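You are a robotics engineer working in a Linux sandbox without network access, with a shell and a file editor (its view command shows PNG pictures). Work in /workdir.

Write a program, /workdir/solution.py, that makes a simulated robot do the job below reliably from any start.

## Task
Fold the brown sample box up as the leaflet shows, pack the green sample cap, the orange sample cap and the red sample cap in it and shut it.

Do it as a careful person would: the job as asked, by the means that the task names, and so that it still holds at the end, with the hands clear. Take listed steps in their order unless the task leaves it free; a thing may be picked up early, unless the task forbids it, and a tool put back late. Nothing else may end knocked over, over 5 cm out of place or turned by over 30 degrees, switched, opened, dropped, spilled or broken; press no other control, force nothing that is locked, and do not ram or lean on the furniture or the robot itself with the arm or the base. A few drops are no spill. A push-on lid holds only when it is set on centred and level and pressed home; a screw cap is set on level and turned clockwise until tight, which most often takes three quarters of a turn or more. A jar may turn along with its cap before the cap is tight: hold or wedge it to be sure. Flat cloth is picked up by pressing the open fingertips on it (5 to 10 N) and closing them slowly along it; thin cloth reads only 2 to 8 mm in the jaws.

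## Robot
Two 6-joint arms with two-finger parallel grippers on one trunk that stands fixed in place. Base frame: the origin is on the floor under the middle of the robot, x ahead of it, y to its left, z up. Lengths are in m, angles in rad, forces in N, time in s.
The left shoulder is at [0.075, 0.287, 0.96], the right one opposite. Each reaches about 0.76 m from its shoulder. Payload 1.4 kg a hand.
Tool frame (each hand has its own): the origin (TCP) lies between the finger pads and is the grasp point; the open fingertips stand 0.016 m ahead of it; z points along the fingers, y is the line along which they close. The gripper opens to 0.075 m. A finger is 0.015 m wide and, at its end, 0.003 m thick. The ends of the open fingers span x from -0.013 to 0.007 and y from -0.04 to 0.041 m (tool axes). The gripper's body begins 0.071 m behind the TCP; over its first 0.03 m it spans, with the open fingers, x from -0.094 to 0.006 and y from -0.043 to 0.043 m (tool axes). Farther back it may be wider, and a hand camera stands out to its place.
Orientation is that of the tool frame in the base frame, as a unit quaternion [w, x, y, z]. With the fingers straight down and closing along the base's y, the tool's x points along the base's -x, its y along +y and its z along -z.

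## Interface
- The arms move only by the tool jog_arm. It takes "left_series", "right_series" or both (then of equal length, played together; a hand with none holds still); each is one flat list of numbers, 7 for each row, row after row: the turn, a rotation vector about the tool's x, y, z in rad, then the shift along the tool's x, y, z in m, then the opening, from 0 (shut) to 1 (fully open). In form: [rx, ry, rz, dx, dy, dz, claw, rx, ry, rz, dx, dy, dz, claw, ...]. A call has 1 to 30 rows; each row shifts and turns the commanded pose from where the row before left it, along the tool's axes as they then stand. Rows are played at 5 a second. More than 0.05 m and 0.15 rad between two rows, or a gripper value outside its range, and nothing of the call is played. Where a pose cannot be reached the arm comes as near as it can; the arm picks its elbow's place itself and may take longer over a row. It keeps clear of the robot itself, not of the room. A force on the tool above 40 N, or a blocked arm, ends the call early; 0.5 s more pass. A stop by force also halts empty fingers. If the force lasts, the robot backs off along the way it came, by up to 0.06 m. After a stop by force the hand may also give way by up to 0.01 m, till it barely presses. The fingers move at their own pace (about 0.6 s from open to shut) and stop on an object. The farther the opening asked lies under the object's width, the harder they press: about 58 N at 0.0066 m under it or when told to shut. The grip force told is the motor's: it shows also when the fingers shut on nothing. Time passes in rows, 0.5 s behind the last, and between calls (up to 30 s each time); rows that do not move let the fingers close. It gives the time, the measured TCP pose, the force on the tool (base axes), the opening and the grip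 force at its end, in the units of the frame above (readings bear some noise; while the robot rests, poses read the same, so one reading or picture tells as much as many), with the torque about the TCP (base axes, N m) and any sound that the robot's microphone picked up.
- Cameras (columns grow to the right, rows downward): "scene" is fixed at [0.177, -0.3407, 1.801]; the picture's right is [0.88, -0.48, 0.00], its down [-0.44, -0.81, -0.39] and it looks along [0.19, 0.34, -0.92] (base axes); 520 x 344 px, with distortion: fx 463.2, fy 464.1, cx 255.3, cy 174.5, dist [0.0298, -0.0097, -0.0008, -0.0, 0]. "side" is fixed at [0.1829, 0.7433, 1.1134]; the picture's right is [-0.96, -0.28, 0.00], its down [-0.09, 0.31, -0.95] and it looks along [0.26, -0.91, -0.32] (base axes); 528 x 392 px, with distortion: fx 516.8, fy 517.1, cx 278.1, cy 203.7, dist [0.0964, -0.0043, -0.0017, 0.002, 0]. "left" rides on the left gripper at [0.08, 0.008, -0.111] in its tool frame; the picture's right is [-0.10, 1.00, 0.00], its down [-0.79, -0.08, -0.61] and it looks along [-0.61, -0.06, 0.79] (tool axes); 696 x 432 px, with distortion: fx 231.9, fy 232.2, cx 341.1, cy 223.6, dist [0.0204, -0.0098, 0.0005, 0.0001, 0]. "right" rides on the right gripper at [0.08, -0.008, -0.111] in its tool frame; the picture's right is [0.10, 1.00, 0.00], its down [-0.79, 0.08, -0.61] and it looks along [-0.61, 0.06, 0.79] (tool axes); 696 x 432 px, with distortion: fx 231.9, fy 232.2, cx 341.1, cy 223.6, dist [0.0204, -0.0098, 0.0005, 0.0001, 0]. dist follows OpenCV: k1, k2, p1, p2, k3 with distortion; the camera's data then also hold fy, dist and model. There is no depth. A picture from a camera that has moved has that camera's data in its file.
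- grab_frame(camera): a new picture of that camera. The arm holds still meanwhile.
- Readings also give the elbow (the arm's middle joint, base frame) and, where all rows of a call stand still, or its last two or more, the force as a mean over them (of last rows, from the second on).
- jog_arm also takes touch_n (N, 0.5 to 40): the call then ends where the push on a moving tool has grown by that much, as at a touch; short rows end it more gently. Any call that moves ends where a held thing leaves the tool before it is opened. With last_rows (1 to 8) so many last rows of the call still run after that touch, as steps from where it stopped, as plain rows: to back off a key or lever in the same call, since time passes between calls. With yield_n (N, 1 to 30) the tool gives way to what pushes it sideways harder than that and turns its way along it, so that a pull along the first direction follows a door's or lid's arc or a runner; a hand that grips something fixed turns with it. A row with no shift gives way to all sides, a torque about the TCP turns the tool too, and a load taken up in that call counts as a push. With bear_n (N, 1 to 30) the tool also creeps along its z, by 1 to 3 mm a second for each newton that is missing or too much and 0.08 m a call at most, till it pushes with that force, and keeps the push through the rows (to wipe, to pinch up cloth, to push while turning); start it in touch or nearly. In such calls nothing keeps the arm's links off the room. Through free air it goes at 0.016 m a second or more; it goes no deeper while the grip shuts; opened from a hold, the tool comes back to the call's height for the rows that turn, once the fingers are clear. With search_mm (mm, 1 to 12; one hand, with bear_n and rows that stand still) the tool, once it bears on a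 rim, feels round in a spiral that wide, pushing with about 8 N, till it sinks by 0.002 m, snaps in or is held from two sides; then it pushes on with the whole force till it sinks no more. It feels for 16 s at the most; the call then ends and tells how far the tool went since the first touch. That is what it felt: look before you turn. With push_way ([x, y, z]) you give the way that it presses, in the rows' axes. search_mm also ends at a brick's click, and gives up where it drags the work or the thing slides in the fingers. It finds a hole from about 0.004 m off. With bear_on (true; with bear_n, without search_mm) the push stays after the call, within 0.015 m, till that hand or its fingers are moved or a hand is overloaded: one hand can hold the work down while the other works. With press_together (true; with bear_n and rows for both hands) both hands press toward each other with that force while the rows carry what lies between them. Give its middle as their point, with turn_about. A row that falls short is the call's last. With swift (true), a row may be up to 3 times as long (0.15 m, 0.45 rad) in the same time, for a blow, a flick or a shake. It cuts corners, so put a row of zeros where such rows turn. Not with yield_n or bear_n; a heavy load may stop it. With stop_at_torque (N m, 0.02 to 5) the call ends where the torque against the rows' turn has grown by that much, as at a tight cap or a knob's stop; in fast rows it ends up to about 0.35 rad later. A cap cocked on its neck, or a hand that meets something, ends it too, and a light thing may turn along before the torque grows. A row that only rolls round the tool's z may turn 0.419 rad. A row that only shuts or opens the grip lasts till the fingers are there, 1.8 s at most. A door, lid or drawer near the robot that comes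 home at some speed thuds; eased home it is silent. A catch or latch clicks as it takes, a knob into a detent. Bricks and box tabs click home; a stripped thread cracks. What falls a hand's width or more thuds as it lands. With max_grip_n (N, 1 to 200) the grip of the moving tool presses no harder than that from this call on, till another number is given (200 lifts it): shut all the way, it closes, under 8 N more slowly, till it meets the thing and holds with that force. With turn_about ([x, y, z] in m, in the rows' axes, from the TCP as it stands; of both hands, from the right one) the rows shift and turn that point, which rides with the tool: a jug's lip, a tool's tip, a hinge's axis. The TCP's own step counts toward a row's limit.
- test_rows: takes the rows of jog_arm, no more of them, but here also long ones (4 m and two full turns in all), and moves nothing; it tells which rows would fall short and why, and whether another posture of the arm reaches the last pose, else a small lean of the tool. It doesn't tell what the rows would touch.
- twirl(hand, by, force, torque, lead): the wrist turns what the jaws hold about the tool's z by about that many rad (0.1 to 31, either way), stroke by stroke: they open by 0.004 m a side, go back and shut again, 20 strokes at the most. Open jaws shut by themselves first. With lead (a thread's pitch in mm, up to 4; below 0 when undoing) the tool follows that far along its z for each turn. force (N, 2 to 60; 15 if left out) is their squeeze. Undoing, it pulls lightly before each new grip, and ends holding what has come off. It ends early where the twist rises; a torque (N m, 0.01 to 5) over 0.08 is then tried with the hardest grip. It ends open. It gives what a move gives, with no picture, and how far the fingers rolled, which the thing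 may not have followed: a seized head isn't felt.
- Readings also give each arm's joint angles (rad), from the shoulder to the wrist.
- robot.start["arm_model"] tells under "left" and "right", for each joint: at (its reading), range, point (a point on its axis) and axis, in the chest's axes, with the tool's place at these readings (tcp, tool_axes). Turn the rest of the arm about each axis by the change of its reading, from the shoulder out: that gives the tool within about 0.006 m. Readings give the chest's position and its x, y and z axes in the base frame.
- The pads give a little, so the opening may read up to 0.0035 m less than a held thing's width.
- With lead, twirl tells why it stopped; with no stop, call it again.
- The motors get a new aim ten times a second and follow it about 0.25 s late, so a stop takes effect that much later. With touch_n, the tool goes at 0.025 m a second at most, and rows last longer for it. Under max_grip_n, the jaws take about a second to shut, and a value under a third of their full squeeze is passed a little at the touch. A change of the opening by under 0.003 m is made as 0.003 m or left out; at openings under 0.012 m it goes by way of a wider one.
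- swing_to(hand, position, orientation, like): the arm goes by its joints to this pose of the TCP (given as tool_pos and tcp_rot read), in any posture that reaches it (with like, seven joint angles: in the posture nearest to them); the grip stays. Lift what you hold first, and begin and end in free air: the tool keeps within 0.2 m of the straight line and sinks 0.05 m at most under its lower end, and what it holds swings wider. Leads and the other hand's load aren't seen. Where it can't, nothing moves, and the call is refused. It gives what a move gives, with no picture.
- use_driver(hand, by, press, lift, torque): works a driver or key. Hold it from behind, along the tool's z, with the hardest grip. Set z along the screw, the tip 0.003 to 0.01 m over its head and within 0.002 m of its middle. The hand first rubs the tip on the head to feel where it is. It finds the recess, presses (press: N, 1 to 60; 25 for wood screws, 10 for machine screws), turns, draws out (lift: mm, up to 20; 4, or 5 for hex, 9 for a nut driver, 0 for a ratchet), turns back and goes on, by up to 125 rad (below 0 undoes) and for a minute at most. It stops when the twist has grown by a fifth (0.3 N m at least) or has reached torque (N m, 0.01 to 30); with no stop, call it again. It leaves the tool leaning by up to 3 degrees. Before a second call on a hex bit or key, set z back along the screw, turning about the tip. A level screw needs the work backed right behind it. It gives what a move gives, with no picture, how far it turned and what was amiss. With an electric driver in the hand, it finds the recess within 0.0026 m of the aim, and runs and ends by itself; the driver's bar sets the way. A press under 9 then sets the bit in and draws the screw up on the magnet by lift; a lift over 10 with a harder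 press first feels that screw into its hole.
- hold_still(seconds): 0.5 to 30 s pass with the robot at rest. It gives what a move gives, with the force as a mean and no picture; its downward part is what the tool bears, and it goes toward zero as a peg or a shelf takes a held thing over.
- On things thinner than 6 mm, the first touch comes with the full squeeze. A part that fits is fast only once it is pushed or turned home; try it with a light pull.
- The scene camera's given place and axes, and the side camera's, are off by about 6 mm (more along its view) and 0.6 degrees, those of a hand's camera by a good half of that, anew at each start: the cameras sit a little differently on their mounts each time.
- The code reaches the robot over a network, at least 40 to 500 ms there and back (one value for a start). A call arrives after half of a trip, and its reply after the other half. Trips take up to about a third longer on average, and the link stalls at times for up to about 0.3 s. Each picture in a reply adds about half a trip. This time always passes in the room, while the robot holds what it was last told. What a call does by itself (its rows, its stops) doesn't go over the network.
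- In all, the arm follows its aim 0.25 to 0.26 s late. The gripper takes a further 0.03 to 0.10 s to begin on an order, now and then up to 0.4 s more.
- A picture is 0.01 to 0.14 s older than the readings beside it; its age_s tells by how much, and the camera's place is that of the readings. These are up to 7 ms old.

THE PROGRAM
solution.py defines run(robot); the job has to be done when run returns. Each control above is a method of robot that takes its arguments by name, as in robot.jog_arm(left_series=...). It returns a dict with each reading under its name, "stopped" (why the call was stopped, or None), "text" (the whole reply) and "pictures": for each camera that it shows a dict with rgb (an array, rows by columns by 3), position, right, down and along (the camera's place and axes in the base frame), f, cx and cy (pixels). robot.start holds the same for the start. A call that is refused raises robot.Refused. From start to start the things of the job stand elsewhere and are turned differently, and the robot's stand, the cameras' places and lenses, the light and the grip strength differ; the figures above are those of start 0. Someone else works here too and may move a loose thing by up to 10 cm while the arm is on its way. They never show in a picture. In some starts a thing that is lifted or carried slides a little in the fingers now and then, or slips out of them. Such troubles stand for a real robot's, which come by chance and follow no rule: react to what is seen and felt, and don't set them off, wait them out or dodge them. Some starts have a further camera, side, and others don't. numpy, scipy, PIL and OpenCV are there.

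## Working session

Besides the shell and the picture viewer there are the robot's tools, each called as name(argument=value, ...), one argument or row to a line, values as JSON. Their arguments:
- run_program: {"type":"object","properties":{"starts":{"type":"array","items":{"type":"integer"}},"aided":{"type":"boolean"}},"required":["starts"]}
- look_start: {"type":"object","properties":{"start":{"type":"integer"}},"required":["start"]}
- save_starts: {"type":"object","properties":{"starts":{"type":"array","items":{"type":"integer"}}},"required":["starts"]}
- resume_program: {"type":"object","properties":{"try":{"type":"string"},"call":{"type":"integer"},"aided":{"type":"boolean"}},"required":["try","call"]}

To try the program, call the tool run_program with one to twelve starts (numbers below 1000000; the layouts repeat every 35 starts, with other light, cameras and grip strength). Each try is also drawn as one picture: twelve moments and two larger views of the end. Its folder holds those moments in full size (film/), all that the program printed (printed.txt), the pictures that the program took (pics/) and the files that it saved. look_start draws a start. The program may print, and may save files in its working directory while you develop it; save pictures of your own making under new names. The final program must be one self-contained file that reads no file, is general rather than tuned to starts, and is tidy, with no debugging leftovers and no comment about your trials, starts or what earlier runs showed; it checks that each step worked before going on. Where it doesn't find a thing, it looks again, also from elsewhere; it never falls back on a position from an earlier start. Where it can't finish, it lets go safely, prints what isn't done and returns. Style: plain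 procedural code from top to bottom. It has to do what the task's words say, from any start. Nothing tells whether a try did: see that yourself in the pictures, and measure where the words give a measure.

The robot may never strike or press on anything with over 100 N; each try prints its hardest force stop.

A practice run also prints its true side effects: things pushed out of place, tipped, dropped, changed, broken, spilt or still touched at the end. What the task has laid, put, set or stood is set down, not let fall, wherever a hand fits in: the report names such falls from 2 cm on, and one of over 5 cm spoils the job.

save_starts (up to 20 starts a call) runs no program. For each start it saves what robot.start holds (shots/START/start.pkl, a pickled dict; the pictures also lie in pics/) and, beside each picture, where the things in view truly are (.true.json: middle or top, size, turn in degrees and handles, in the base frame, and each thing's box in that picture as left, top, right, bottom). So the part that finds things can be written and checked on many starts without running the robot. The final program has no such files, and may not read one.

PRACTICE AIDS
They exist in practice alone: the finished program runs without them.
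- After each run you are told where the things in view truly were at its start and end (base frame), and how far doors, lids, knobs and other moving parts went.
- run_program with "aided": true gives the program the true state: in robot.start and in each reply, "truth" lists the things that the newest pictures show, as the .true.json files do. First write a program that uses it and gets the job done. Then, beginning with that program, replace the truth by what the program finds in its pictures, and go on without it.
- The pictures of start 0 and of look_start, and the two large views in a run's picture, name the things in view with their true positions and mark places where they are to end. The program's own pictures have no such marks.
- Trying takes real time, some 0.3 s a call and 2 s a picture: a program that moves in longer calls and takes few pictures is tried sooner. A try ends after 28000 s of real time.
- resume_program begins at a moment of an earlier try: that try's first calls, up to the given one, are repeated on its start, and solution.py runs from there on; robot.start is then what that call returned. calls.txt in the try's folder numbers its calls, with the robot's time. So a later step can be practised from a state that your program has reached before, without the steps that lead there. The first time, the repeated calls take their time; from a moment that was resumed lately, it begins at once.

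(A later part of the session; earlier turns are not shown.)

```bash
cd /workdir; for f in exp/p1.py exp/p3.py exp/p4.py exp/p5.py exp/p6.py; do echo "#### $f"; cat $f; done
```

```text
#### exp/p1.py
def movecap(h,a,b,yaw0,yaw1,p0=0,p1=0):
    use(h); a=np.r_[a,0.749]; b=np.r_[b,0.750]
    travel({h:(a+0.06*UP,ori(yaw0,p0),1)})
    go(h,a,step=0.015,hold=2)
    go(h,c=0,hold=3,max_grip_n=12); st('grip',h)
    path({h:[(a+0.02*UP,),(b+0.02*UP,ori(yaw1,p1)),(b,)]},hold=2)
    go(h,c=1,hold=2,max_grip_n=200); go(h,b+0.06*UP)
def drag(goal,N=9):
    c0=S.box.copy(); d=goal[2]-c0[2]; mid0=B(40,0,3); S.box=np.array(goal); mid1=B(40,0,3); S.box=c0
    for h in HANDS: use(h)
    n=int(np.ceil(abs(d)/D(60))); d/=n*0.88
    def tip(h,t): return mid0+(mid1-mid0)*t+Rz(d*(t-0.5))@np.array([-0.02,SG[h]*0.115,0])
    def F(h,t): v=tip(h,t+0.01)-tip(h,t); return -N*UP+0.4*N*v/np.linalg.norm(v)
    R={h:ori(-SG[h]*20,10,-SG[h]*10) for h in HANDS}
    travel({h:(tip(h,0)+0.04*UP,R[h],0) for h in HANDS})
    path({h:[(tip(h,0),),(None,None,None,-N*UP)] for h in HANDS},step=0.012,hold=2); st('down',*HANDS)
    path({h:[(tip(h,t),None,None,F(h,t)) for t in np.linspace(0.1,1,10)] for h in HANDS},step=0.015,hold=1); st('dragged',*HANDS)
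    path({h:[(true(h)[0],None,None,0),(true(h)[0]+0.05*UP,)] for h in HANDS})
def pinch(h,s,u,vin,vout,roll,grip=10,press=16,astep=0.14):
    w=vout-vin-1.5
    R=lambda r: O(0,0,s*r)
    use(h,-s*(w/2+1.5))
    travel({h:(B(u,s*vin,40),R(-4.5),w/75)},max_grip_n=200)
    path({h:[(B(u,s*vin,3),),(None,None,None,-press*UP)]},hold=2,step=0.012); st('press',h)
    go(h,c=0,hold=1,max_grip_n=grip); st('pinch',h)
    w=S.r[h+'_gripper_width']*1e3
    use(h,-s*(w/2+1.5)); p=S.aim[h][0]
    go(h,p,R(roll),astep=astep,hold=0); st('rolled',h)
    go(h,c=1,hold=1,max_grip_n=200)
    path({h:[(p+0.02*UP,None,None,0),(p+0.05*UP,R(0))]},fstep=10,hold=0); st('up',h)
def hold(h,u,v,R,N=14):
    use(h); travel({h:(B(u,v,70),R,0)},hold=0,max_grip_n=200)
    path({h:[(B(u,v,3),),(None,None,None,-N*UP)]},hold=1,step=0.015); st('hold',h)
def unhold(h):
    path({h:[(None,None,None,0),(S.aim[h][0]+0.075*UP,)]},fstep=10,hold=0)
def pushside(h,s,u,R,th0,top=134,wait=10):
    use(h)
    def arc(a,f=2.5,r=32):
        c,n=np.cos(D(a)),np.sin(D(a)); k=4*np.clip((55-a)/20,0,1)*(f>0); off=np.interp(a,[60,110],[6,4.5])
        return (B(u,s*(101.5+r*c+off*n),max(1,1.5+r*n-off*c)),R,None,V(0,s*(-f*n-k*c),f*c-k*n))
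    travel({h:(B(u,s*155,40),R,0)},hold=0)
    path({h:[(B(u,s*152,1),),(B(u,s*140,1),)]},step=0.012,hold=1); st('under',h)
    path({h:[arc(a) for a in np.linspace(th0,top,12)]},hold=1); st('over',h)
    S.r=S.robot.hold_still(seconds=wait); st('held',h)
    path({h:[arc(a,0) for a in np.linspace(top,62,5)]+[(B(u,s*140,45),),(B(u,s*140,70),)]},hold=0); st('free',h)
def pushear(h,s,e,R,side=78,top=134,wait=8,z=20):
    "e=-1 front, +1 back"
    use(h); ax=np.array([0,s*np.cos(D(side)),np.sin(D(side))]); d0=np.array([e,0,0.]); n0=np.array([0,-s*np.sin(D(side)),np.cos(D(side))])
    def arc(a,r=34,off=6.5):
        d=d0*np.cos(D(a))+n0*np.sin(D(a)); n=-d0*np.sin(D(a))+n0*np.cos(D(a))
        p=np.array([e*63.2,s*101.5,1.5])+ax*z+r*d-off*n
        return (B(*p),R)
    p0=arc(-20)[0]
    travel({h:(p0+0.05*UP,R,0)},hold=0)
    path({h:[arc(a) for a in np.linspace(-20,top,12)]},hold=2,step=0.015); st('over',h)
    S.r=S.robot.hold_still(seconds=wait); st('held',h)
    path({h:[arc(a) for a in np.linspace(top,60,5)]+[(arc(60)[0]+0.05*UP,)]},hold=0); st('free',h)
def sides():
    for h,s,u,n in (('left',1,20,'left side'),('right',-1,-35,'right side')):
        for i in range(2):
            pinch(h,s,u,82,148,22+4*i); rebox()
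        o='right' if s>0 else 'left'
        home(h)
        hold(o,*((-10,-10,O(-10,15,20)) if s>0 else (10,20,O(-70,15,0))))
        pushside(h,s,u,O(0,0,-25) if s>0 else O(0,12,18),12)
        for e in (-1,1):
            pass
        home(h); unhold(o); home(o); rebox()
#### exp/p3.py
def snap(c,name):
    cv2.imwrite(name+'.png',grab(c)['rgb'][:,:,::-1])
def A(n):
    T=[t['now'] for t in S.T if t['name'][17:]==n] if 'DRY' not in globals() else [20]
    return T[0] if T else 0
def hover(h,p,R,c=0,up=0.012,high=0.05,n=2,**kw):
    travel({h:(p+max(high,up+0.02)*UP,R,c)},hold=0,**kw); go(h,p+up*UP,step=0.015,hold=3); return settle(h,n=n)
def hold(h,u,v,R,N=14):
    use(h); hover(h,B(u,v,3),R,high=0.075,n=0,max_grip_n=200)
    path({h:[(B(u,v,3),),(None,None,None,-N*UP)]},hold=1,step=0.005,fstep=2.5); st('hold',h)
def unhold(h):
    path({h:[(None,None,None,0),(S.aim[h][0]+0.075*UP,)]},fstep=7,hold=0)
def width(h): return S.r[h+'_gripper_width']*1e3
def frame(n,psi,yaw):
    n=np.array([*n,0.]); ax=V(*np.cross(n,UP)); R0=O(yaw,psi)
    return n,lambda r: rv(ax*D(r))@R0
def pinch(h,H,n,ell,yaw,psi,grip=10,press=16,top=32):
    n,R=frame(n,psi,yaw); k=-np.sign(R(0)[:,1]@V(*n)); a=66-ell; x=1 if abs(psi)<8 else 5; pt=lambda w: np.array([x,k*(w/2+1.5),16])/1e3
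    p=B(*(np.array([*H,3])-a*n))
    use(h,k*37.5,x); hover(h,p,R(-3.8),c=72/75,max_grip_n=200)
    path({h:[(p,),(None,None,None,-press*UP)]},hold=1,step=0.005,fstep=3); st('press',h)
    path({h:[(None,None,40/75,None,pt(63))]},hold=2,max_grip_n=grip); st('pinch',h)
    path({h:[(p,R(top),None,None,pt(47))]},astep=0.09,hold=0); st('rolled',h)
    path({h:[(p,None,1,None,pt(72)),(p,None,None,0),(p+0.01*UP,),(p+0.05*UP,R(5))]},fstep=10,hold=0,max_grip_n=200); st('up',h)
def fold(h,H,n,ell,yaw,psi,shift,top=152,wait=8,th0=28,w=30,rg=19,lift=0,rest=90):
    n,R=frame(n,psi,yaw); k=np.sign(R(0)[:,1]@V(*n)); x=1 if abs(psi)<8 else 5; pt=lambda w: np.array([x,k*w/2,16])/1e3
    Q=lambda s,z: B(*(np.array([*H,z])+n*s))
    def arc(th,out): return (Q(rg*np.cos(D(th))+out,3+rg*np.sin(D(th))+lift*np.clip((th-th0)/(top-th0),0,1)),R(th-90))
    use(h,k*w/2,x)
    travel({h:(Q(ell+8,60),R(th0-90),w/75)},hold=0,max_grip_n=200); go(h,Q(ell+8,7),step=0.015,hold=3); settle(h,n=2); st('before',h)
    path({h:[(Q(ell+2,4.5),),(Q(rg+2,4.5),)]},step=0.006,hold=2); st('fork',h); snap(h,f'fork{S.r["t"]:.0f}')
    path({h:[(None,None,None,None,pt(w-14)),(None,None,0,None,pt(-8))]},hold=2,max_grip_n=50); st('grip',h); use(h,0,x)
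    path({h:[arc(a,shift*(a-th0)/(top-th0)) for a in np.linspace(th0+10,top,8)]},hold=2); st('over',h); snap('side',f'over{S.r["t"]:.0f}')
    S.r=S.robot.hold_still(seconds=wait)
    path({h:[arc(a,shift*(a-rest)/(top-rest)) for a in np.linspace(top,rest,5)]},hold=1); st('back',h)
    path({h:[(None,None,0.4),(),(Q(0,ell+30+lift),)]},hold=0); st('free',h)
def crease(h,name,H,n,ell,yaw,tp,psip,tf,psif,shift,**kw):
    t=np.abs(np.array(n[::-1]))
    for i in range(1 if 'DRY' in globals() else 5):
        if sum(A(k) for k in name.split(","))>=19 and 'DRY' not in globals(): break
        pinch(h,np.array(H)+t*tp,n,ell,yaw,psip); home(h); rebox()
    fold(h,np.array(H)+t*tf,n,ell,yaw,psif,shift,**kw); home(h); rebox()
def take(h,p,R,w=30,grip=40):
    use(h); hover(h,p,R,c=w/75,up=0.03,n=1,max_grip_n=200); go(h,p,step=0.012,hold=2); go(h,c=0,hold=2,max_grip_n=grip); st('take',h)
def leave(h,w=30,up=0.05):
    p,R=S.aim[h]; path({h:[(None,None,w/75),(),(p-R[:,2]*up,)]},hold=0,max_grip_n=200)
def ear(h,s,e,a0,top=152,r=33,wait=8,psi=0):
    def arc(a,k=1): d=np.array([e*np.cos(D(a)),-s*np.sin(D(a))]); return (B(*(np.array([e*63.2,s*102.2])+r*d),24),L(np.degrees(np.arctan2(d[1],d[0])),psi*np.clip(1-a/90,0,1)))
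    take(h,arc(a0/2-5)[0],arc(a0)[1],w=40)
    path({h:[arc(a) for a in np.linspace(a0+10,top,9)]},hold=2,astep=0.14); st('over',h); snap('scene',f'ear{S.r["t"]:.0f}')
    S.r=S.robot.hold_still(seconds=wait)
    path({h:[arc(a) for a in np.linspace(top,90,4)]},hold=1,astep=0.14); st('back',h); leave(h); st('free',h)
def carry(h,pt,yaw,goal,psi=0):
    take(h,B(*pt),O(yaw,psi)); b0=S.box.copy(); W=[]
    for t in np.linspace(0.1,1,10):
        S.box=b0+(np.array([goal[0],goal[1],D(goal[2])])-b0)*t; W.append((B(*pt)+0.002*UP,O(yaw,psi)))
    path({h:W},hold=2); st('carried',h); leave(h)
def chain(f,t,i,r,off=0):
    "point on the inner wall, (inward, up) from the front crease"
    d=lambda a: np.array([-np.cos(D(a)),np.sin(D(a))]); a=f+t+i; m=np.array([-np.sin(D(a)),-np.cos(D(a))])
    return np.array([0,1.5])+41*d(f)+6.8*d(f+t)+r*d(a)+off*m,m
def frontup(h,v,psi,th0=28,w=30):
    n,R=frame((-1,0),psi,-90); k=np.sign(R(0)[:,1]@V(*n)); x=5; pt=lambda w: np.array([x,k*w/2,16])/1e3
    Q=lambda s,z: B(-66.7+s,v,z)
    use(h,k*w/2,x)
    travel({h:(Q(-96,60),R(th0-90),w/75)},hold=0,max_grip_n=200); go(h,Q(-96,7),step=0.015,hold=3); settle(h,n=2); st('before',h)
    path({h:[(Q(-90,4.5),),(Q(-66,4.5),)]},step=0.006,hold=2); st('fork',h)
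    path({h:[(None,None,None,None,pt(w-14)),(None,None,0,None,pt(-8))]},hold=2,max_grip_n=50); st('grip',h); use(h,0,x)
    def arc(f,t,F): p,m=chain(f,t,0,15); return (Q(*p),R(f+t-90),None,V(np.sin(D(f)),0,np.cos(D(f)))*F)
    path({h:[arc(f,20-f/10,3.5) for f in np.linspace(12,93,8)]},hold=2); st('up',h); snap('side','frontup')
    S.r=S.robot.hold_still(seconds=6)
    path({h:[arc(f,20-f/10,0) for f in np.linspace(90,55,4)]},hold=1); st('back',h); leave(h,up=0.045); st('free',h)
def rollover(h,v,psi,r=27):
    n,R=frame((-1,0),psi,-90); k=-np.sign(R(0)[:,1]@V(*n)); x=5; pt=lambda w: np.array([x,k*(w/2+1.5),16])/1e3
    def wp(f,t,i,lean,w,F,off=3):
        p,m=chain(f,t,i,r,off); return (B(-66.7+p[0],v,p[1]),R(-lean),w/75,-V(m[0],0,m[1])*F,pt(w))
    a=wp(52,16,0,50,45,0,14); use(h,k*24,x); go(h,a[0]+V(-0.02,0,0.04),a[1],a[2],hold=0); go(h,a[0],hold=2); st('start',h)
    path({h:[wp(55,20,0,50,45,0),wp(72,22,0,48,45,1.5),wp(90,25,0,45,45,3)]},step=0.012,hold=1); st('upright',h)
    path({h:[wp(90,42,0,42,45,4.5),wp(90,60,0,38,45,4.5),wp(90,75,0,30,42,5),wp(90,90,0,22,40,5.5)]},step=0.01,hold=1); st('level',h); snap('side','level')
    lo=lambda z,w,lean,F: (B(-66.7+w,v,z),R(-lean),w/75,-F*UP,pt(w))
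    path({h:[lo(36,35,12,7),lo(26,33,4,8),lo(16,32,0,8),lo(7,31,0,8)]},step=0.008,hold=2,max_grip_n=40); st('down',h); snap('side','down')
    path({h:[lo(7,w,0,2) for w in (26,21,16,10)]},step=0.008,hold=1); st('in',h)
    go(h,c=0,hold=2); st('squeezed',h); snap(h,'squeezed')
    go(h,F=0,hold=0); leave(h,w=35); st('free',h)
#### exp/p4.py
def rollover(h,v,psi,r=27,fresh=True):
    n,R=frame((-1,0),psi,-90); k=-np.sign(R(0)[:,1]@V(*n)); x=5; pt=lambda w: np.array([x,k*(w/2+1.5),16])/1e3
    def wp(f,t,i,lean,w,F,off=3):
        p,m=chain(f,t,i,r,off); return (B(-66.7+p[0],v,p[1]),R(-lean),w/75,-V(m[0],0,m[1])*F,pt(w))
    if fresh:
        a=wp(52,16,0,50,45,0,14); use(h,k*24,x); go(h,a[0]+V(-0.02,0,0.04),a[1],a[2],hold=0); go(h,a[0],hold=2); st('start',h)
        path({h:[wp(55,20,0,50,45,0),wp(72,22,0,48,45,1.5),wp(90,25,0,45,45,3),wp(90,42,0,42,45,4.5),wp(90,60,0,38,45,4.5),wp(90,75,0,30,42,5),wp(90,90,0,22,40,5.5)]},step=0.01,hold=0); st('level',h)
    else:
        use(h,k*23,x); hover(h,B(-70,v,52),R(-35),c=43/75,up=0,max_grip_n=200); st('start',h)
        path({h:[(B(-50,v,54),R(-30),None,V(2,0,0)),(B(-31,v,48),R(-24),41/75,V(3,0,0),pt(41))]},step=0.01,hold=1); st('level',h)
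    lo=lambda z,w,lean,F: (B(-66.7+w,v,z),R(-lean),w/75,-F*UP,pt(w))
    path({h:[lo(36,35,12,7),lo(26,33,4,8),lo(18,31,0,7),lo(14,29,0,6.5)]},step=0.008,hold=2,max_grip_n=60); st('down',h)
    path({h:[lo(13,w,0,6) for w in (25,21,16,10)]},step=0.008,hold=1); st('in',h)
    go(h,c=0,hold=3); st('squeezed',h)
    go(h,c=0,hold=3,max_grip_n=9); st('relaxed',h)
    for F in (12,18,24):
        go(h,F=-F*UP,fstep=3,hold=2); st('pull',h)
    go(h,F=0,hold=0); leave(h,w=35,up=0.06); st('free',h)
def latch(h):
    use(h,0,5); R=O(-90,12); Q=lambda z,u=-62: B(u,0,z)
    hover(h,Q(46),R,c=0,max_grip_n=200)
    path({h:[(Q(45),),(None,None,None,-22*UP)]},fstep=3,step=0.005,hold=2); st('press',h)
    go(h,F=0,hold=0); go(h,Q(80)); st('free',h)
def dr(a): return np.array([np.cos(D(a)),0,np.sin(D(a))])
def lidpt(b,l,s,d=0,v=0): return B(*(np.array([66.6,v,1.5])+41*dr(b)+s*dr(b+l)+d*dr(b+l+90)))
def holdtop(h,N=15):
    use(h,0,3); p=B(-62.5,0,44); hover(h,p,L(-90,35,-10),c=0,max_grip_n=200)
    path({h:[(p,),(None,None,None,-N*UP)]},hold=1,step=0.005,fstep=2.5); go(h,F=V(2.5,0,-N)); st('hold',h)
def lidup(h,top=55,psi=30):
    n,R=frame((1,0),psi,-90); v=-10
    take(h,lidpt(0,0,123,20,v),R(0),w=40)
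    path({h:[(lidpt(b,0,123,20,v),R(0.8*b)) for b in np.linspace(8,top,6)]},hold=2); st('lifted',h)
    S.r=S.robot.hold_still(seconds=3)
    path({h:[(lidpt(b,0,123,20,v),R(0.8*b)) for b in np.linspace(top,0.56*top,3)]},hold=1); st('back',h); leave(h,w=40,up=0.04); st('free',h)
def lidpush(h,A0,A1,s=90,psi=25,step=15):
    n,R=frame((1,0),psi,-90); use(h,0,4)
    def wp(a,d=-3,F=1.5): b=min(a,90); return (lidpt(b,a-b,s,d),R(-np.interp(a,[30,90,135,180],[66,55,30,10])),0,V(*dr(a+90))*F)
    if A0<100:
        p,Ra=wp(A0,-15)[:2]; far=p-Ra[:,2]*0.06
        travel({h:(far+0.08*UP,Ra,0)},hold=0); path({h:[(far,),(p,)]},hold=2); st('behind',h)
    for a in np.arange(A0,A1,step):
        path({h:[wp(x) for x in np.linspace(a,min(a+step,A1),4)[1:]]},hold=1,step=0.012); st(f'A{min(a+step,A1)}',h)
    return wp
#### exp/p5.py
def lidwp(a,s=90,d=-3,F=1.5,psi=25,du=0):
    n,R=frame((1,0),psi,-90); b=min(a,90)
    return (lidpt(b,a-b,s,d)+V(du/1e3,0,0),R(-np.interp(a,[30,90,135,180],[62,52,30,10])),0,V(*dr(a+90))*F)
def lidunder(h):
    use(h,0,4); R=lidwp(0)[1]
    travel({h:(B(262,0,70),R,0)},hold=0,max_grip_n=200); go(h,B(255,0,13),step=0.015,hold=3); settle(h,n=1); st('behind',h)
    path({h:[(B(200,0,13),),lidwp(15),lidwp(30)]},step=0.012,hold=1); st('under',h)
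def lidpush(h,A0,A1,step=15,**kw):
    for a in np.arange(A0,A1,step):
        path({h:[lidwp(x,**kw) for x in np.linspace(a,min(a+step,A1),4)[1:]]},hold=1,step=0.012); st(f'A{min(a+step,A1)}',h)
def flatten(h,psi=15,r=24):
    n,R=frame((1,0),psi,-90); use(h,0,3)
    def wp(a,d=3,F=0): return (B(*(np.array([230.5,0,2])+r*dr(a)+d*dr(a-90))),R(-np.interp(a,[90,170],[35,10])),0,V(*dr(a+90))*F)
    hover(h,*wp(80,8)[:2],c=0,up=0,n=1,max_grip_n=200)
    path({h:[wp(a,F=(a-90)/20) for a in (95,110,125,140,155,170)]+[wp(172,F=9)]},hold=2,step=0.008,fstep=3); st('flat',h)
    S.r=S.robot.hold_still(seconds=8)
    path({h:[wp(a) for a in (170,140,110,80)]+[(B(250,0,70),)]},hold=0,step=0.012); st('free',h)
def lidup(h,top=52,psi=38,LF=100):
    n,R=frame((1,0),psi,-90); v=-10; Q=lambda b: lidpt(b,0,123+20*np.cos(D(LF)),20*np.sin(D(LF)),v)
    take(h,Q(0),R(LF-90),w=40)
    path({h:[(Q(b),R(LF-90+0.8*b)) for b in np.linspace(8,top,6)]},hold=2); st('lifted',h)
    S.r=S.robot.hold_still(seconds=3)
    path({h:[(Q(b),R(LF-90+0.8*b)) for b in np.linspace(top,0.3*top,4)]},hold=1); st('back',h); leave(h,w=40,up=0.04); go(h,B(260,0,120),R(0),hold=0); st('free',h)
def rollover(h,v,psi,r=27,fresh=True):
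    n,R=frame((-1,0),psi,-90); k=-np.sign(R(0)[:,1]@V(*n)); x=5; pt=lambda w: np.array([x,k*(w/2+1.5),16])/1e3
    def wp(f,t,i,lean,w,F,off=3):
        p,m=chain(f,t,i,r,off); return (B(-66.7+p[0],v,p[1]),R(-lean),w/75,-V(m[0],0,m[1])*F,pt(w))
    if fresh:
        a=wp(52,16,0,50,45,0,14); use(h,k*24,x); go(h,a[0]+V(-0.02,0,0.04),a[1],a[2],hold=0); go(h,a[0],hold=2); st('start',h)
        path({h:[wp(55,20,0,50,45,0),wp(72,22,0,48,45,1.5),wp(90,25,0,45,45,3),wp(90,42,0,42,45,4.5),wp(90,60,0,38,45,4.5),wp(90,75,0,30,42,5),wp(90,90,0,22,40,4)]},step=0.01,hold=0); st('level',h)
    else:
        use(h,k*23,x); hover(h,B(-70,v,52),R(-35),c=43/75,up=0,max_grip_n=200); st('start',h)
        path({h:[(B(-50,v,54),R(-30),None,V(2,0,0)),(B(-31,v,48),R(-24),41/75,V(2,0,-1),pt(41))]},step=0.01,hold=1); st('level',h)
    lo=lambda z,w,lean: (B(-66.7+w,v,z),R(-lean),w/75,None,pt(w))
    servo(h,[lo(36,35,12),lo(28,33,4),lo(21,31,0),lo(16,29,0),lo(15,27,0)],step=0.008,hold=1,max_grip_n=200); st('down',h)
    path({h:[lo(14,w,0) for w in (23,19,15,10)]},step=0.008,hold=1); st('in',h)
    go(h,c=0,hold=1,max_grip_n=200); st('squeezed',h)
    go(h,c=0,hold=1,max_grip_n=12); st('relaxed',h)
    for F in (12,20,26,32):
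        go(h,F=-F*UP,fstep=3,hold=2); st('pull',h)
        if 'click' in S.heard: break
    go(h,F=0,hold=0); leave(h,w=35,up=0.06); st('free',h)
#### exp/p6.py
def flaplid(h,psi=20,v=-10,th0=28,w=30,rg=19,top=78):
    n,R=frame((1,0),psi,-90); k=np.sign(R(0)[:,1]@V(*n)); x=5; pt=lambda w: np.array([x,k*w/2,16])/1e3
    Q=lambda s,z: B(230.5+s,v,z)
    use(h,k*w/2,x)
    travel({h:(Q(40,60),R(th0-90),w/75)},hold=0,max_grip_n=200); go(h,Q(40,7),step=0.015,hold=3); settle(h,n=2); st('before',h)
    path({h:[(Q(34,4.5),),(Q(rg+2,4.5),)]},step=0.006,hold=2); st('fork',h)
    path({h:[(None,None,None,None,pt(w-14)),(None,None,0,None,pt(-8))]},hold=2,max_grip_n=50); st('grip',h); use(h,0,x)
    def arc(a,f,F=0): return (lidpt(0.82*a,0.18*a,123+rg*np.cos(D(f)),rg*np.sin(D(f)),v)+0.0015*UP,frame((1,0),psi+min(a,50)/3,-90)[1](a+f-90),None,V(*dr(a+90))*F)
    path({h:[arc(0,f) for f in np.linspace(th0+10,100,5)]},hold=1); st('flap',h); S.r=S.robot.hold_still(seconds=5)
    path({h:[arc(0,80),arc(0,58)]},hold=1); leave(h,w=30,up=0.05); st('free',h)
def winglift(h,top=50,p0=42,s=45):
    wp=lambda b: (lidpt(b,0,s,13,97),O(180,p0-0.86*b))
    take(h,*wp(0),w=30)
    servo(h,[wp(b) for b in np.linspace(12,top,4)],hold=1,fmax=6); snap('side','lid')
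    S.r=S.robot.hold_still(seconds=6)
    path({h:[wp(b)+(None,0) for b in np.linspace(top,0.4*top,4)[1:]]},hold=1); st('back',h); leave(h,w=30,up=0.05); st('free',h)
def vwp(a,s,w,lean,F=1.3,d=-1.5,Fu=0,psi=2):
    n,R=frame((1,0),psi,-90); b=min(a,90); k=-np.sign(R(0)[:,1]@V(*n))
    return (lidpt(b,a-b,s,d,0),R(-lean),w/75,V(*dr(a+90))*F+V(Fu,0,0),np.array([4,k*(w/2+1.5),16])/1e3)
def shut(hl='left',hr='right'):
    use(hl,0,4); Ra=vwp(25,80,0,62,psi=20)[1]
    travel({hl:(B(285,0,90),Ra,0)},hold=0,max_grip_n=200); path({hl:[(B(265,0,25),),(B(205,0,18),)]},hold=1,step=0.015); st('behind',hl)
    path({hl:[vwp(a,np.interp(a,[20,75],[90,64]),0,np.interp(a,[30,90],[62,50]),F=1,psi=15-a/7) for a in (20,35,45,60,75,90)]},hold=1,step=0.015); st('A90',hl)
    path({hl:[vwp(92,64,72,45)]},hold=3); st('open',hl); N=1.5
    def step(a,lean):
        nonlocal N
        w=vwp(a,62,72,lean,F=N); path({hl:[w]},hold=1,step=0.012); N=np.clip(N+0.25e3*(w[0]-true(hl)[0])@V(*dr(a+90)),0,4); st(f'A{a} N{N:.1f}',hl)
    for a,l in ((108,40),(124,36),(138,34),(147,33)): step(a,l)
    go(hr,F=0,hold=0); go(hr,B(-115,0,75),hold=0); use(hr,0,3); R=frame((-1,0),32,-90)[1](-3); go(hr,B(-100,0,72),R,hold=0)
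    for a in (153,153): step(a,33)
    go(hr,B(-88,0,70),hold=3); settle(hr,n=1); st('ready',hl,hr)
    go(hr,B(-78,0,69),hold=1)
    for u,z,Fu in ((-72,66,1.5),(-67,63,3),(-61,60,4),(-56,58,4.5),(-54,57,5)):
        go(hr,B(u,0,z),F=V(Fu,0,0.5),step=0.008,hold=2); st(f'{u}',hl,hr)
    snap(hr,'tuckr')
    for Fd,z in ((5,53),(9,50),(13,48),(16,47),(19,47),(22,47),(25,47),(28,47)):
        path({hl:[(None,None,None,V(-0.4*Fd,0,-0.92*Fd))],hr:[(B(-54,0,z),R,0,V(5,0,0))]},step=0.008,hold=2); st(f'F{Fd}',hl,hr)
        if inB(true(hl)[0])[2]<54: break
    snap(hr,'tuckr2')
    path({hl:[vwp(176,62,72,30,F=8)],hr:[(B(-78,0,56),None,None,0)]},step=0.008,hold=2); st('in',hl,hr)
    go(hr,B(-110,0,110),hold=0); home(hr)
    path({hl:[vwp(180,62,72,22,F=10)]},step=0.008,hold=2,fstep=2.5); st('down',hl); snap('side','down'); S.r=S.robot.hold_still(seconds=8)
    go(hl,F=0); go(hl,S.aim[hl][0]+V(0.004,0,0.01),hold=3); st('free',hl); go(hl,S.aim[hl][0]+V(0.02,0,0.07),hold=3); st('free',hl); home(hl); rebox(); S.r=S.robot.hold_still(seconds=20); rebox()
```

```bash
cd /workdir; for f in vis.py fit0.py cal3.py exp/e30.py exp/e37.py mk.sh show.sh s2.sh last.sh callat.sh mont.py dry.py; do echo "#### $f"; cat $f; done; ls exp; ls runs | tail -5; ls runs/057*
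```

```text
#### vis.py
import numpy as np, cv2, json
from PIL import Image
def loadpic(f):
    f=f.replace('.png','')
    d=json.load(open(f+'.json')); d={k:(np.array(v) if isinstance(v,list) else v) for k,v in d.items()}
    d['rgb']=np.array(Image.open(f+'.png').convert('RGB')); return d
def campose(pic):
    R=np.array([pic['right'],pic['down'],pic['along']]).T
    U,_,Vt=np.linalg.svd(R); return np.array(pic['position'],float),U@Vt
def project(pic,P,pose=None):
    p,R=pose or campose(pic)
    X=(np.asarray(P)-p)@R; z=np.maximum(X[...,2],1e-3); x=X[...,0]/z; y=X[...,1]/z
    k1,k2,p1,p2,k3=pic['dist']; r2=np.minimum(x*x+y*y,4); g=1+k1*r2+k2*r2*r2+k3*r2**3
    return np.stack([pic['f']*(x*g+2*p1*x*y+p2*(r2+2*x*x))+pic['cx'],pic['fy']*(y*g+p1*(r2+2*y*y)+2*p2*x*y)+pic['cy']],-1)
def ortho(pic,c,yaw,z=0.743,res=0.0005,ur=(-0.18,0.29),vr=(-0.17,0.17),pose=None):
    u,v=np.meshgrid(np.arange(*ur,res),np.arange(vr[1],vr[0],-res))
    P=np.stack([c[0]+u*np.cos(yaw)-v*np.sin(yaw),c[1]+u*np.sin(yaw)+v*np.cos(yaw),0*u+z],-1)
    m=project(pic,P,pose).astype(np.float32)
    return cv2.remap(pic['rgb'],m[...,0],m[...,1],cv2.INTER_CUBIC)
#### fit0.py
from vis import *
from scipy.spatial.transform import Rotation as Rot
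from scipy.optimize import least_squares
from scipy.ndimage import map_coordinates, gaussian_filter1d
HALF=[(-154.5,0),(-154.5,38.5),(-157.5,40.5),(-157.5,72.5),(-154.5,74.5),(-154.5,97),(-114.5,97),None,(-116,104.5),(-116,131),(-100,141),(-63.2,141),(-63.2,142.5),(63.2,142.5),(63.2,141),(92,141),(110,130.5),(110,104.5),None,(117,107.5),(127,118.5),(137,124.5),(149,129.5),(210.5,129.5),(222,97),(230.5,97),(230.5,91),(262.7,80),(262.7,0)]
def samples(step=4):
    P=[];N=[]
    for a,b in zip(HALF[:-1],HALF[1:]):
        if a is None or b is None: continue
        a=np.array(a,float);b=np.array(b,float);L=np.linalg.norm(b-a)
        if L<6: continue
        t=(b-a)/L;n=np.array([-t[1],t[0]])
        for s in np.linspace(2,L-2,max(2,int(L/step))):
            for m in (1,-1):
                P.append((a+t*s)*[1,m]);N.append(n*[1,m])
    return np.array(P)/1000,np.array(N)
def toworld(P,c,yaw,z):
    return np.stack([c[0]+P[...,0]*np.cos(yaw)-P[...,1]*np.sin(yaw),c[1]+P[...,0]*np.sin(yaw)+P[...,1]*np.cos(yaw),0*P[...,0]+z],-1)
def feat(pic):
    I=cv2.GaussianBlur(pic['rgb'].astype(np.float32),(0,0),0.7)
    return I
def fitcam(pic,c,yaw,pose=None,rs=(16,10,6,4,3,3)):
    P,N=samples(); I=feat(pic); p0,R0=pose or campose(pic)
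    W=toworld(P,c,yaw,0.743); W2=toworld(P+N*0.001,c,yaw,0.743); T=toworld(P+N[:,::-1]*[1,-1]*0.001,c,yaw,0.743)
    F=(I[...,0]-I[...,1])/(I.mean(2)+40)
    L=I.mean(2)
    x=np.zeros(6)
    def pz(x): return p0+x[:3],Rot.from_rotvec(x[3:]).as_matrix()@R0
    for r in rs:
        a=project(pic,W,pz(x)); t=project(pic,T,pz(x))-a; n=t[:,::-1]*[1,-1]; n/=np.linalg.norm(n,axis=1,keepdims=True)+1e-9
        n*=np.sign(((project(pic,W2,pz(x))-a)*n).sum(1))[:,None]
        s=np.arange(-r-3,r+3.01,0.5); Q=a[:,None]+n[:,None]*s[None,:,None]
        f=map_coordinates(F,[Q[...,1],Q[...,0]],order=1,cval=np.nan); l=map_coordinates(L,[Q[...,1],Q[...,0]],order=1,cval=np.nan)
        g=-gaussian_filter1d(f,2,axis=1,order=1)[:,6:-6]; ok=np.isfinite(g).all(1); g=np.nan_to_num(g); k=g.argmax(1)
        ok&=(g.max(1)>0.006)&(k>0)&(k<g.shape[1]-1)&(np.nan_to_num(l[:,0])>80)&(np.nan_to_num(l[:,-1])>80)
        tgt=a+n*s[6:-6][k][:,None]
        res=lambda x: np.r_[((project(pic,W[ok],pz(x))-tgt[ok])*n[ok]).sum(1),x[:3]/0.02,x[3:]/0.1]
        sol=least_squares(res,x,loss='soft_l1',f_scale=max(0.5,r/6),x_scale=0.01); x=sol.x
    return pz(x),np.median(np.abs(sol.fun)),ok.sum()
if __name__=='__main__':
    import glob
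    c=(0.378,0.014);yaw=np.radians(2.1)
    O=[];M=[]
    for f in sorted(glob.glob('runs/004_start0/pics/*.png')):
        pic=loadpic(f); pose,e,n=fitcam(pic,c,yaw); p0,R0=campose(pic)
        print(f[-13:],n,round(e,2),np.round((pose[0]-p0)*1e3,1),np.round(np.degrees(Rot.from_matrix(pose[1]@R0.T).as_rotvec()),2))
        if any(k in f for k in('037','040','042','045','047','000_left')):
            o=ortho(pic,c,yaw,pose=pose,res=0.0005)
            for m in(1,-1):
              for a,b in zip(HALF[:-1],HALF[1:]):
                if a and b and m==1: cv2.line(o,(int((a[0]+180)*2*16),int((170-m*a[1])*2*16)),(int((b[0]+180)*2*16),int((170-m*b[1])*2*16)),(255,0,0),1,shift=4)
            O.append(o)
    Image.fromarray(np.vstack([np.hstack(O[:2]),np.hstack(O[2:4]),np.hstack(O[4:6])])).save('v/m.png')
#### cal3.py
exec(open('cal2.py').read().split("for mode in")[0])
def fkx(h,q,x):
    s=1 if h=='left' else -1
    R=rv([x[0],x[1],0])@Rz(-s*q[0]); p=np.array([0.06,0.3*s,0.96])+R@[0.02+x[2],x[3],0]
    R=R@Rx(x[4])@Ry(q[1]); p=p+R@[0,0,0.264+x[5]]
    R=R@Rx(x[6])@Ry(q[2]-np.pi/2); p=p+R@[0.245+x[7],0,0.06]
    R=R@Rx(x[8])@Ry(q[3]); p=p+R@[0.074+x[9],0,0]
    R=R@Rz(s*(q[4]-np.pi/2))@Rx(-s*q[5])@R0
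    return p+R@[0.044+x[10],x[11],0.1663],R
BL=D([0.14,0.09,0.08,0.16,0.14,0.25])
for mode in ('','b','l','t','k','blt','bltk'):
  print('mode',mode)
  for st,h,E in DATA:
    for e in E: e['g']=-grav(h,e['q']); e['d']=np.clip((e['qc']-e['q'])/D([.3,1,.8,.8,.6,.6]),-1,1)
    qm=np.mean([e['q'] for e in E],0); M=np.array([k in mode for k in 'bbllttltltlll'.replace('tt','t')[:12]])
    def res(x):
        o=[]
        for e in E:
            q=e['q']+x[:6]+x[15:21]*(e['q']-qm)*('k' in mode)-BL*e['d']+D([0,.03,0,.7,.7,.3])*e['g']
            p,R=fkx(h,q,x[21:]*M); pc,Rc=p+R@(CAMP[h]+x[6:9])+x[12:15],R@rv(x[9:12])@CAMR[h]
            w=lg(e['pose'][1]@Rc.T); o.append(np.r_[(e['pose'][0]-pc+np.cross(w,p-pc))*1e3,np.degrees(w)*4])
        return np.array(o)
    sig=np.r_[[0.03]*6,[0.003]*3,[0.005]*3,[0.005]*3,[.02]*6,.01,.01,.003,.003,.01,.003,.01,.003,.01,.003,.003,.003]
    x=least_squares(lambda x: np.r_[res(x).ravel(),x/sig],np.zeros(33),x_scale=sig).x
    print(st,h[0],np.round(np.sqrt((res(x)**2).mean(0))/[1,1,1,4,4,4],2),'mnt',np.round(x[6:9]*1e3,1),'base',np.round(x[12:15]*1e3,1),np.round(x[21:][M]*1e3,1),np.round(x[15:21]*100,1) if 'k' in mode else '')
#### exp/e30.py
def movecap(h,a,b,yaw0,yaw1,p0=0,p1=0):
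    use(h); a=np.r_[a,0.749]; b=np.r_[b,0.750]
    travel({h:(a+0.06*UP,ori(yaw0,p0),1)})
    go(h,a,step=0.015,hold=2)
    go(h,c=0,hold=3,max_grip_n=12); st('grip',h)
    path({h:[(a+0.04*UP,),(b+0.04*UP,ori(yaw1,p1)),(b,)]},hold=2)
    go(h,c=1,hold=2,max_grip_n=200); go(h,b+0.06*UP)
def run(robot):
    resume(robot)
    movecap('right',(0.459,-0.331),(0.235,-0.33),0,-20); movecap('right',(0.515,-0.219),(0.315,-0.355),10,0,8); home('right')
    for h,s in (('left',1),('right',-1)):
        carry(h,(0,s*102,22),0,(0.33,s*0.07,0),psi=0); home(h); rebox()
        if 'DRY' in globals(): S.box=np.array([0.33,s*0.07,0])
        crease(h,h+' lid wing',(170,s*97),(0,s),32.5,0,-15,13,0,28,45)
#### exp/e37.py
def run(robot):
    resume(robot)
    if A('front wall')<85 and 'DRY' not in globals(): return
    for i in range(5):
        if A('lid flap')>=17: break
        pinch('left',(230.5,0),(1,0),32,-90,0); home('left'); rebox()
    hold('right',8,-35,L(-90,33,0),N=15); flaplid('left'); winglift('left'); unhold('right'); home('left','right'); rebox(); holdtop('right'); shut()
#### mk.sh
#!/bin/bash
cat "$@" > /workdir/solution.py
#### show.sh
#!/bin/bash
date +%H:%M; cat $(./last.sh)/out.txt | sed 's/ [LR]FE[0-9]*//g; s/ [LR]S[89][0-9]//g; s/ r\[[^]]*\] w/ w/g; s/  */ /g' | cut -c1-260
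#### s2.sh
#!/bin/bash
./show.sh | sed 's/ LBE\(8[0-9]\|90\)//; s/ RBE\(8[0-9]\|90\)//; s/ [LR]LW\(8[89]\|90\)//g; s/ FW\(89\|9[01]\) IW\(8[89]\|9[0123]\)//; s/ WT\(8[6789]\|90\)//; s/ w0 g4[0-9]//g' | grep -v -E '^(press|pinch|rolled|up) '
#### last.sh
#!/bin/bash
ls -d /workdir/runs/* | sort | tail -1
#### callat.sh
#!/bin/bash
# last call of run $1 (number) that ends at or before time $2
awk -v t=$2 '$2+0<=t+0.5{l=$0}END{print l}' runs/$(printf %03d $1)_*/calls.txt
#### mont.py
import sys,glob
from PIL import Image, ImageDraw
def mont(files,out='v/m.png',cols=3,scale=1.0,rot=False,crop=None):
    ims=[Image.open(f).convert('RGB') for f in files]
    if crop: ims=[i.crop(crop) for i in ims]
    w=int(max(i.width for i in ims)*scale);h=int(max(i.height for i in ims)*scale)
    W=Image.new('RGB',(w*cols,h*((len(ims)+cols-1)//cols)))
    for k,(f,im) in enumerate(zip(files,ims)):
        im=im.resize((int(im.width*scale),int(im.height*scale)),Image.LANCZOS)
        ImageDraw.Draw(im).text((3,3),f.split('/')[-1],fill=(255,255,0))
        W.paste(im,((k%cols)*w,(k//cols)*h))
    W.save(out)
if __name__=='__main__':
    mont(sys.argv[3:],cols=int(sys.argv[1]),scale=float(sys.argv[2]))
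#### dry.py
"dry run of solution.py with an ideal robot: reach and clearances.  dry.py x y yawdeg"
import sys,numpy as np
src=open('solution.py').read().replace("OUT=open('out.txt','w')","OUT=open('/dev/null','w')").replace("pickle.dump(LOG,open('log.pkl','wb'))","pass")
G={'__name__':'dry'}; exec(src,G)
fk,ik,rv,m2q,q2m,Rz,Ry,S=[G[k] for k in 'fk ik rv m2q q2m Rz Ry S'.split()]
def spheres(h,q,w):
    p,R=fk(h,q); L=[(x,y,-90,22) for x in(-75,-44,-13) for y in(-24,24)]+[(88,0,-111,32),(40,0,-115,12),(-44,0,-130,35),(-44,0,-166,40)]
    L+=[(x,s*(w/2+t),z,r) for s in(1,-1) for x,t,z,r in((-2,0,4,8),(-10,0,-18,14),(-22,-4,-48,22))]
    C=[p+R@np.array(l[:3])/1e3 for l in L]; r=[l[3]/1e3 for l in L]
    s=G['SG'][h]; A=Rz(-s*q[0]); e=np.array([0.06,0.3*s,0.96])+A@[0.02,0,0]+A@Ry(q[1])@[0,0,0.264]; j4=e+A@Ry(q[1]+q[2]-np.pi/2)@[0.245,0,0.06]
    for t in np.linspace(0,1,6): C.append(j4+(e-j4)*t); r.append(0.04)
    return np.array(C),np.array(r)
def pts(h,q):
    p,R=fk(h,q); s=G['SG'][h]; A=Rz(-s*q[0]); e=np.array([0.06,0.3*s,0.96])+A@[0.02,0,0]+A@Ry(q[1])@[0,0,0.264]; j4=e+A@Ry(q[1]+q[2]-np.pi/2)@[0.245,0,0.06]
    return np.array([p+R@np.array(l)/1e3 for l in ((-20,0,-45),(-80,0,-86),(-10,0,-86),(80,0,-111),(-44,0,-120),(-44,0,-166))]+[j4])
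RB=np.array([44,51,35,28,40,45,45])/1e3; RA=np.array([25,23,22,0,54,67,45])/1e3
def body(k): return (np.linalg.norm(np.maximum(np.c_[k[:,0]-0.154,np.abs(k[:,1])-0.373,k[:,2]-0.842],0),axis=1)-RB).min()
class Fake:
    def __init__(s):
        s.q={h:ik(h,np.array([0.33,G['SG'][h]*0.3,0.92]),G['RD']) for h in G['HANDS']}; s.c={h:fk(h,q) for h,q in s.q.items()}; s.w={h:0 for h in s.q}; s.t=0; s.start=s.read(); s.reset()
    def reset(s): s.m={'arms':1,'plate':1,'table':1,'joint':9}
    def read(s):
        r={'t':s.t,'text':'','stopped':None,'truth':[],'pictures':{}}
        for h,q in s.q.items():
            p,R=fk(h,q); r.update({h+'_tool_pos':p,h+'_tcp_rot':m2q(R),h+'_joint angles':np.insert(q,2,0),h+'_gripper_width':max(0.003,s.w[h]*0.075),h+'_force':np.zeros(3)})
        return r
    def jog_arm(s,**kw):
        rows={h:np.reshape(kw[h+'_series'],(-1,7)) for h in s.q if h+'_series' in kw}
        for i in range(len(next(iter(rows.values())))):
            s.t+=0.2
            for h,r in rows.items():
                p,R=s.c[h]; s.c[h]=(p+R@r[i,3:6],R@rv(r[i,:3])); s.w[h]=r[i,6]; qc=ik(h,*s.c[h])
                if qc is None: print('   unreachable row'); continue
                s.q[h]=np.clip(s.q[h],qc-G['BAND'],qc+G['BAND']); s.m['joint']=min(s.m['joint'],G['margin'](h,*s.c[h]))
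            (A,a),(B,b)=[spheres(h,s.q[h]+S.dq[h],s.w[h]*75) for h in s.q]
            K=[pts(h,s.q[h]) for h in s.q]
            s.m['arms']=min(s.m['arms'],(np.linalg.norm(A[:,None]-B,axis=2)-a[:,None]-b).min(),(np.linalg.norm(K[0][:,None]-K[1],axis=2)-RA[:,None]-RA).min())
            for C,r,k in ((A,a,K[0]),(B,b,K[1])):
                s.m['plate']=min(s.m['plate'],body(k),(np.hypot(C[:,0]-0.05,C[:,1])-0.03-r).min()); s.m['table']=min(s.m['table'],(C[:10,2]-0.74-r[:10]).min())
        s.t+=1.2; return s.read()
    def swing_to(s,hand,position,orientation): s.c[hand]=(np.array(position),q2m(orientation)); s.q[hand]=ik(hand,*s.c[hand]); return s.read()
    def hold_still(s,seconds): s.t+=seconds; return s.read()
F=Fake()
def st(tag,*hs,**k):
    m=F.m; print(f"{tag:10s} t{F.t:.0f} arms {m['arms']*1e3:.0f} plate {m['plate']*1e3:.0f} table {m['table']*1e3:.0f} joint {np.degrees(m['joint']):.0f}"+('  <<<' if min(m['arms'],m['plate'],m['table'])<0.01 or m['joint']<0.07 else '')) if '-v' in sys.argv or min(m['arms']-0.012,m['plate'],m['table'])<0.015 or m['joint']<0.1 else 0; F.reset()
a=[float(x) for x in sys.argv[1:4]]
G.update(st=st,grab=lambda c:None,snap=lambda *a:None,rebox=lambda:None,truebox=lambda t:np.array([a[0],a[1],np.radians(a[2])]),DRY=True)
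_r=G['init']
def init(r): _r(r); S.box=np.array([a[0],a[1],np.radians(a[2])])
G['init']=init
try: G['run'](F); st('end'); print('dry ok',round(F.t))
except RuntimeError as e:
    import traceback; print([f'{f.name}:{f.lineno}' for f in traceback.extract_tb(e.__traceback__)][1:-2],e)
e1.py
e10.py
e11.py
e12.py
e13.py
e14.py
e15.py
e16.py
e17.py
e18.py
e19.py
e2.py
e20.py
e21.py
e22.py
e23.py
e24.py
e25.py
e26.py
e27.py
e28.py
e29.py
e3.py
e30.py
e31.py
e32.py
e33.py
e34.py
e35.py
e36.py
e37.py
e4.py
e5.py
e6.py
e7.py
e8.py
e9.py
p1.py
p2.py
p3.py
p4.py
p5.py
p6.py
053_start0
054_start0
055_start0
056_start0
057_start0
calls.txt
down.png
film
film.png
lid.png
out.txt
pics
printed.txt
solution.py
tuckr.png
tuckr2.png
```

```bash
cd /workdir; ls shots/3 shots/3/pics; python3 -c "
import pickle
s=pickle.load(open('shots/3/start.pkl','rb'))
for k,v in s.items():
    if k=='pictures':
        for c,p in v.items(): print(c,{kk:(vv if kk!='rgb' else vv.shape) for kk,vv in p.items()})
    elif k in('arm_model',): pass
    else: print(k, str(v)[:300])
"; cat shots/3/pics/*scene.true.json | head -c 2500; nproc; free -g
```

```text
shots/3:
pics
start.pkl

shots/3/pics:
000_left.json
000_left.png
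000_left.true.json
000_right.json
000_right.png
000_right.true.json
000_scene.json
000_scene.png
000_scene.true.json
000_side.json
000_side.png
000_side.true.json
stopped None
text t: 0.0
left_tool_pos: [0.258, 0.0831, 1.0039]
left_tcp_rot: [-0.001, 0.004, 1.0, -0.005]
left_force: [0.1, -0.3, -0.2]
left_moment: [-0.03, 0.02, 0.01]
left_gripper_width: 0.075
left_gripper_force: 0.1
left_joint angles: [0.728, 0.202, 0.0, 1.508, 1.426, 1.562, 0.717]
left_elbow: [0.114, 0.2521, 1.2
t 0.0
left_tool_pos [0.258, 0.0831, 1.0039]
left_tcp_rot [-0.001, 0.004, 1.0, -0.005]
left_force [0.1, -0.3, -0.2]
left_moment [-0.03, 0.02, 0.01]
left_gripper_width 0.075
left_gripper_force 0.1
left_joint angles [0.728, 0.202, 0.0, 1.508, 1.426, 1.562, 0.717]
left_elbow [0.114, 0.2521, 1.219]
right_tool_pos [0.322, -0.2267, 0.9502]
right_tcp_rot [0.0, -0.002, 1.0, 0.005]
right_force [-0.2, 0.3, 0.6]
right_moment [0.01, -0.01, 0.0]
right_gripper_width 0.075
right_gripper_force 0.0
right_joint angles [0.23, 0.166, 0.0, 1.765, 1.21, 1.56, 0.227]
right_elbow [0.122, -0.285, 1.2199]
chest position [-0.0001, 0.0, 0.9599]
chest axes [[1.0, 0.0, 0.0], [0.0, 1.0, 0.0], [0.0, 0.0, 1.0]]
scene {'position': array([ 0.0439, -0.1148,  1.7453]), 'right': array([ 0.1777, -0.9841,  0.    ]), 'down': array([-0.9538, -0.1722, -0.246 ]), 'along': array([ 0.2421,  0.0437, -0.9693]), 'f': 315.7, 'cx': 255.3, 'cy': 174.5, 'fy': 316.3, 'dist': array([ 0.0298, -0.0097, -0.0008, -0.    ,  0.    ]), 'model': 'radial', 'age_s': 0.038, 'rgb': (344, 520, 3)}
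right {'position': array([ 0.241 , -0.2354,  1.0607]), 'right': array([-0.1002,  0.9949,  0.01  ]), 'down': array([0.786 , 0.073 , 0.6139]), 'along': array([ 0.6101,  0.0694, -0.7893]), 'f': 231.9, 'cx': 341.1, 'cy': 223.6, 'fy': 232.2, 'dist': array([ 0.0204, -0.0098,  0.0005,  0.0001,  0.    ]), 'model': 'radial', 'age_s': 0.047, 'rgb': (432, 696, 3)}
left {'position': array([0.1775, 0.0934, 1.1152]), 'right': array([ 0.1076,  0.9941, -0.0118]), 'down': array([ 0.7868, -0.0779,  0.6123]), 'along': array([ 0.6078, -0.0752, -0.7905]), 'f': 231.9, 'cx': 341.1, 'cy': 223.6, 'fy': 232.2, 'dist': array([ 0.0204, -0.0098,  0.0005,  0.0001,  0.    ]), 'model': 'radial', 'age_s': 0.046, 'rgb': (432, 696, 3)}
side {'position': array([0.0705, 0.787 , 1.2099]), 'right': array([-0.9648, -0.263 ,  0.    ]), 'down': array([-0.1082,  0.3968, -0.9115]), 'along': array([ 0.2397, -0.8794, -0.4113]), 'f': 535.4, 'cx': 278.1, 'cy': 203.7, 'fy': 535.7, 'dist': array([ 0.0964, -0.0043, -0.0017,  0.002 ,  0.    ]), 'model': 'radial', 'age_s': 0.022, 'rgb': (392, 528, 3)}
{"time_s": 0.0, "things": [{"name": "brown sample box", "centre": [0.353, 0.03, 0.741], "size": [0.203, 0.133, 0.003], "yaw": -91.0, "tilt": 0, "foot_top_z": [0.74, 0.743], "box": [196, 129, 263, 177]}, {"name": "sample cap", "centre": [0.325, 0.279, 0.753], "size": [0.058, 0.058, 0.026], "yaw": 3.0, "tilt": 0, "foot_top_z": [0.74, 0.766], "box": [144, 138, 164, 157]}, {"name": "brown sample box inside", "top": [0.354, 0.03, 0.743], "size": [0.176, 0.096], "yaw": -91.0}, {"name": "sample cap", "centre": [0.22, -0.245, 0.753], "size": [0.058, 0.058, 0.026], "yaw": -51.0, "tilt": 0, "foot_top_z": [0.74, 0.766], "box": [297, 195, 316, 214]}, {"name": "sample cap", "centre": [0.368, -0.28, 0.753], "size": [0.058, 0.058, 0.026], "yaw":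 -111.0, "tilt": 0, "foot_top_z": [0.74, 0.766], "box": [314, 153, 333, 171]}, {"name": "brown sample box right side", "centre": [0.35, -0.093, 0.741], "moves": "turns", "axis": [-1.0, 0.02, 0.0], "pivot": [0.351, -0.072, 0.741], "now": 0.0, "shut_open": [90.0, 0.0], "box": [256, 140, 275, 179]}, {"name": "brown sample box right front ear", "centre": [0.261, -0.09, 0.741], "handles": [[0.242, -0.086, 0.741]], "moves": "turns", "axis": [0.02, 1.0, 0.0], "pivot": [0.287, -0.092, 0.741], "now": 0.0, "shut_open": [90.0, 0.0], "box": [254, 176, 267, 193]}, {"name": "brown sample box left front ear", "centre": [0.266, 0.153, 0.741], "handles": [[0.247, 0.145, 0.741]], "moves": "turns", "axis": [0.02, 1.0, 0.0], "pivot": [0.292, 0.154, 0.741], "now": 0.0, "shut_open": [90.0, 0.0], "box": [182, 163, 195, 180]}, {"name": "brown sample box front wall", "centre": [0.265, 0.031, 0.741], "moves": "turns", "axis": [0.02, 1.0, 0.0], "pivot": [0.286, 0.031, 0.741], "now": -0.0, "shut_open": [90.0, 0.0], "box": [193, 166, 256, 189]}, {"name": "brown sample box wall top", "centre": [0.242, 0.032, 0.741], "moves": "turns", "axis": [0.02, 1.0, 0.0], "pivot": [0.245, 0.032, 0.741], "now": -0.0, "shut_open": [90.0, 0.0], "box": [194, 178, 253, 191]}, {"name": "brown sample box inner wall", "centre": [0.218, 0.032, 0.741], "handles": [[0.206, 0.033, 0.741]], "moves": "turns", "axis": [0.02, 1.0, 0.0], "pivot": [0.238, 0.032, 0.741], "now": 0.0, "shut_open": [90.0, 0.0], "box": [191, 180, 252, 202]}, {"name": "brown sample box right back ear", "centre": [0.437, -0.094, 0.741], "handles": [[0.454, -0.09, 0.741]], "moves": "turns", "axis": [-0.02, -1.0, 0.0], "pivot": [0.413, -0.094, 0.741], "now": 0.0, "shut_open": [90.0, 0.0], "box": [264, 127, 276, 143]2
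               total        used        free      shared  buff/cache   available
Mem:               3           0           3           0           0           3
Swap:              0           0           0
```

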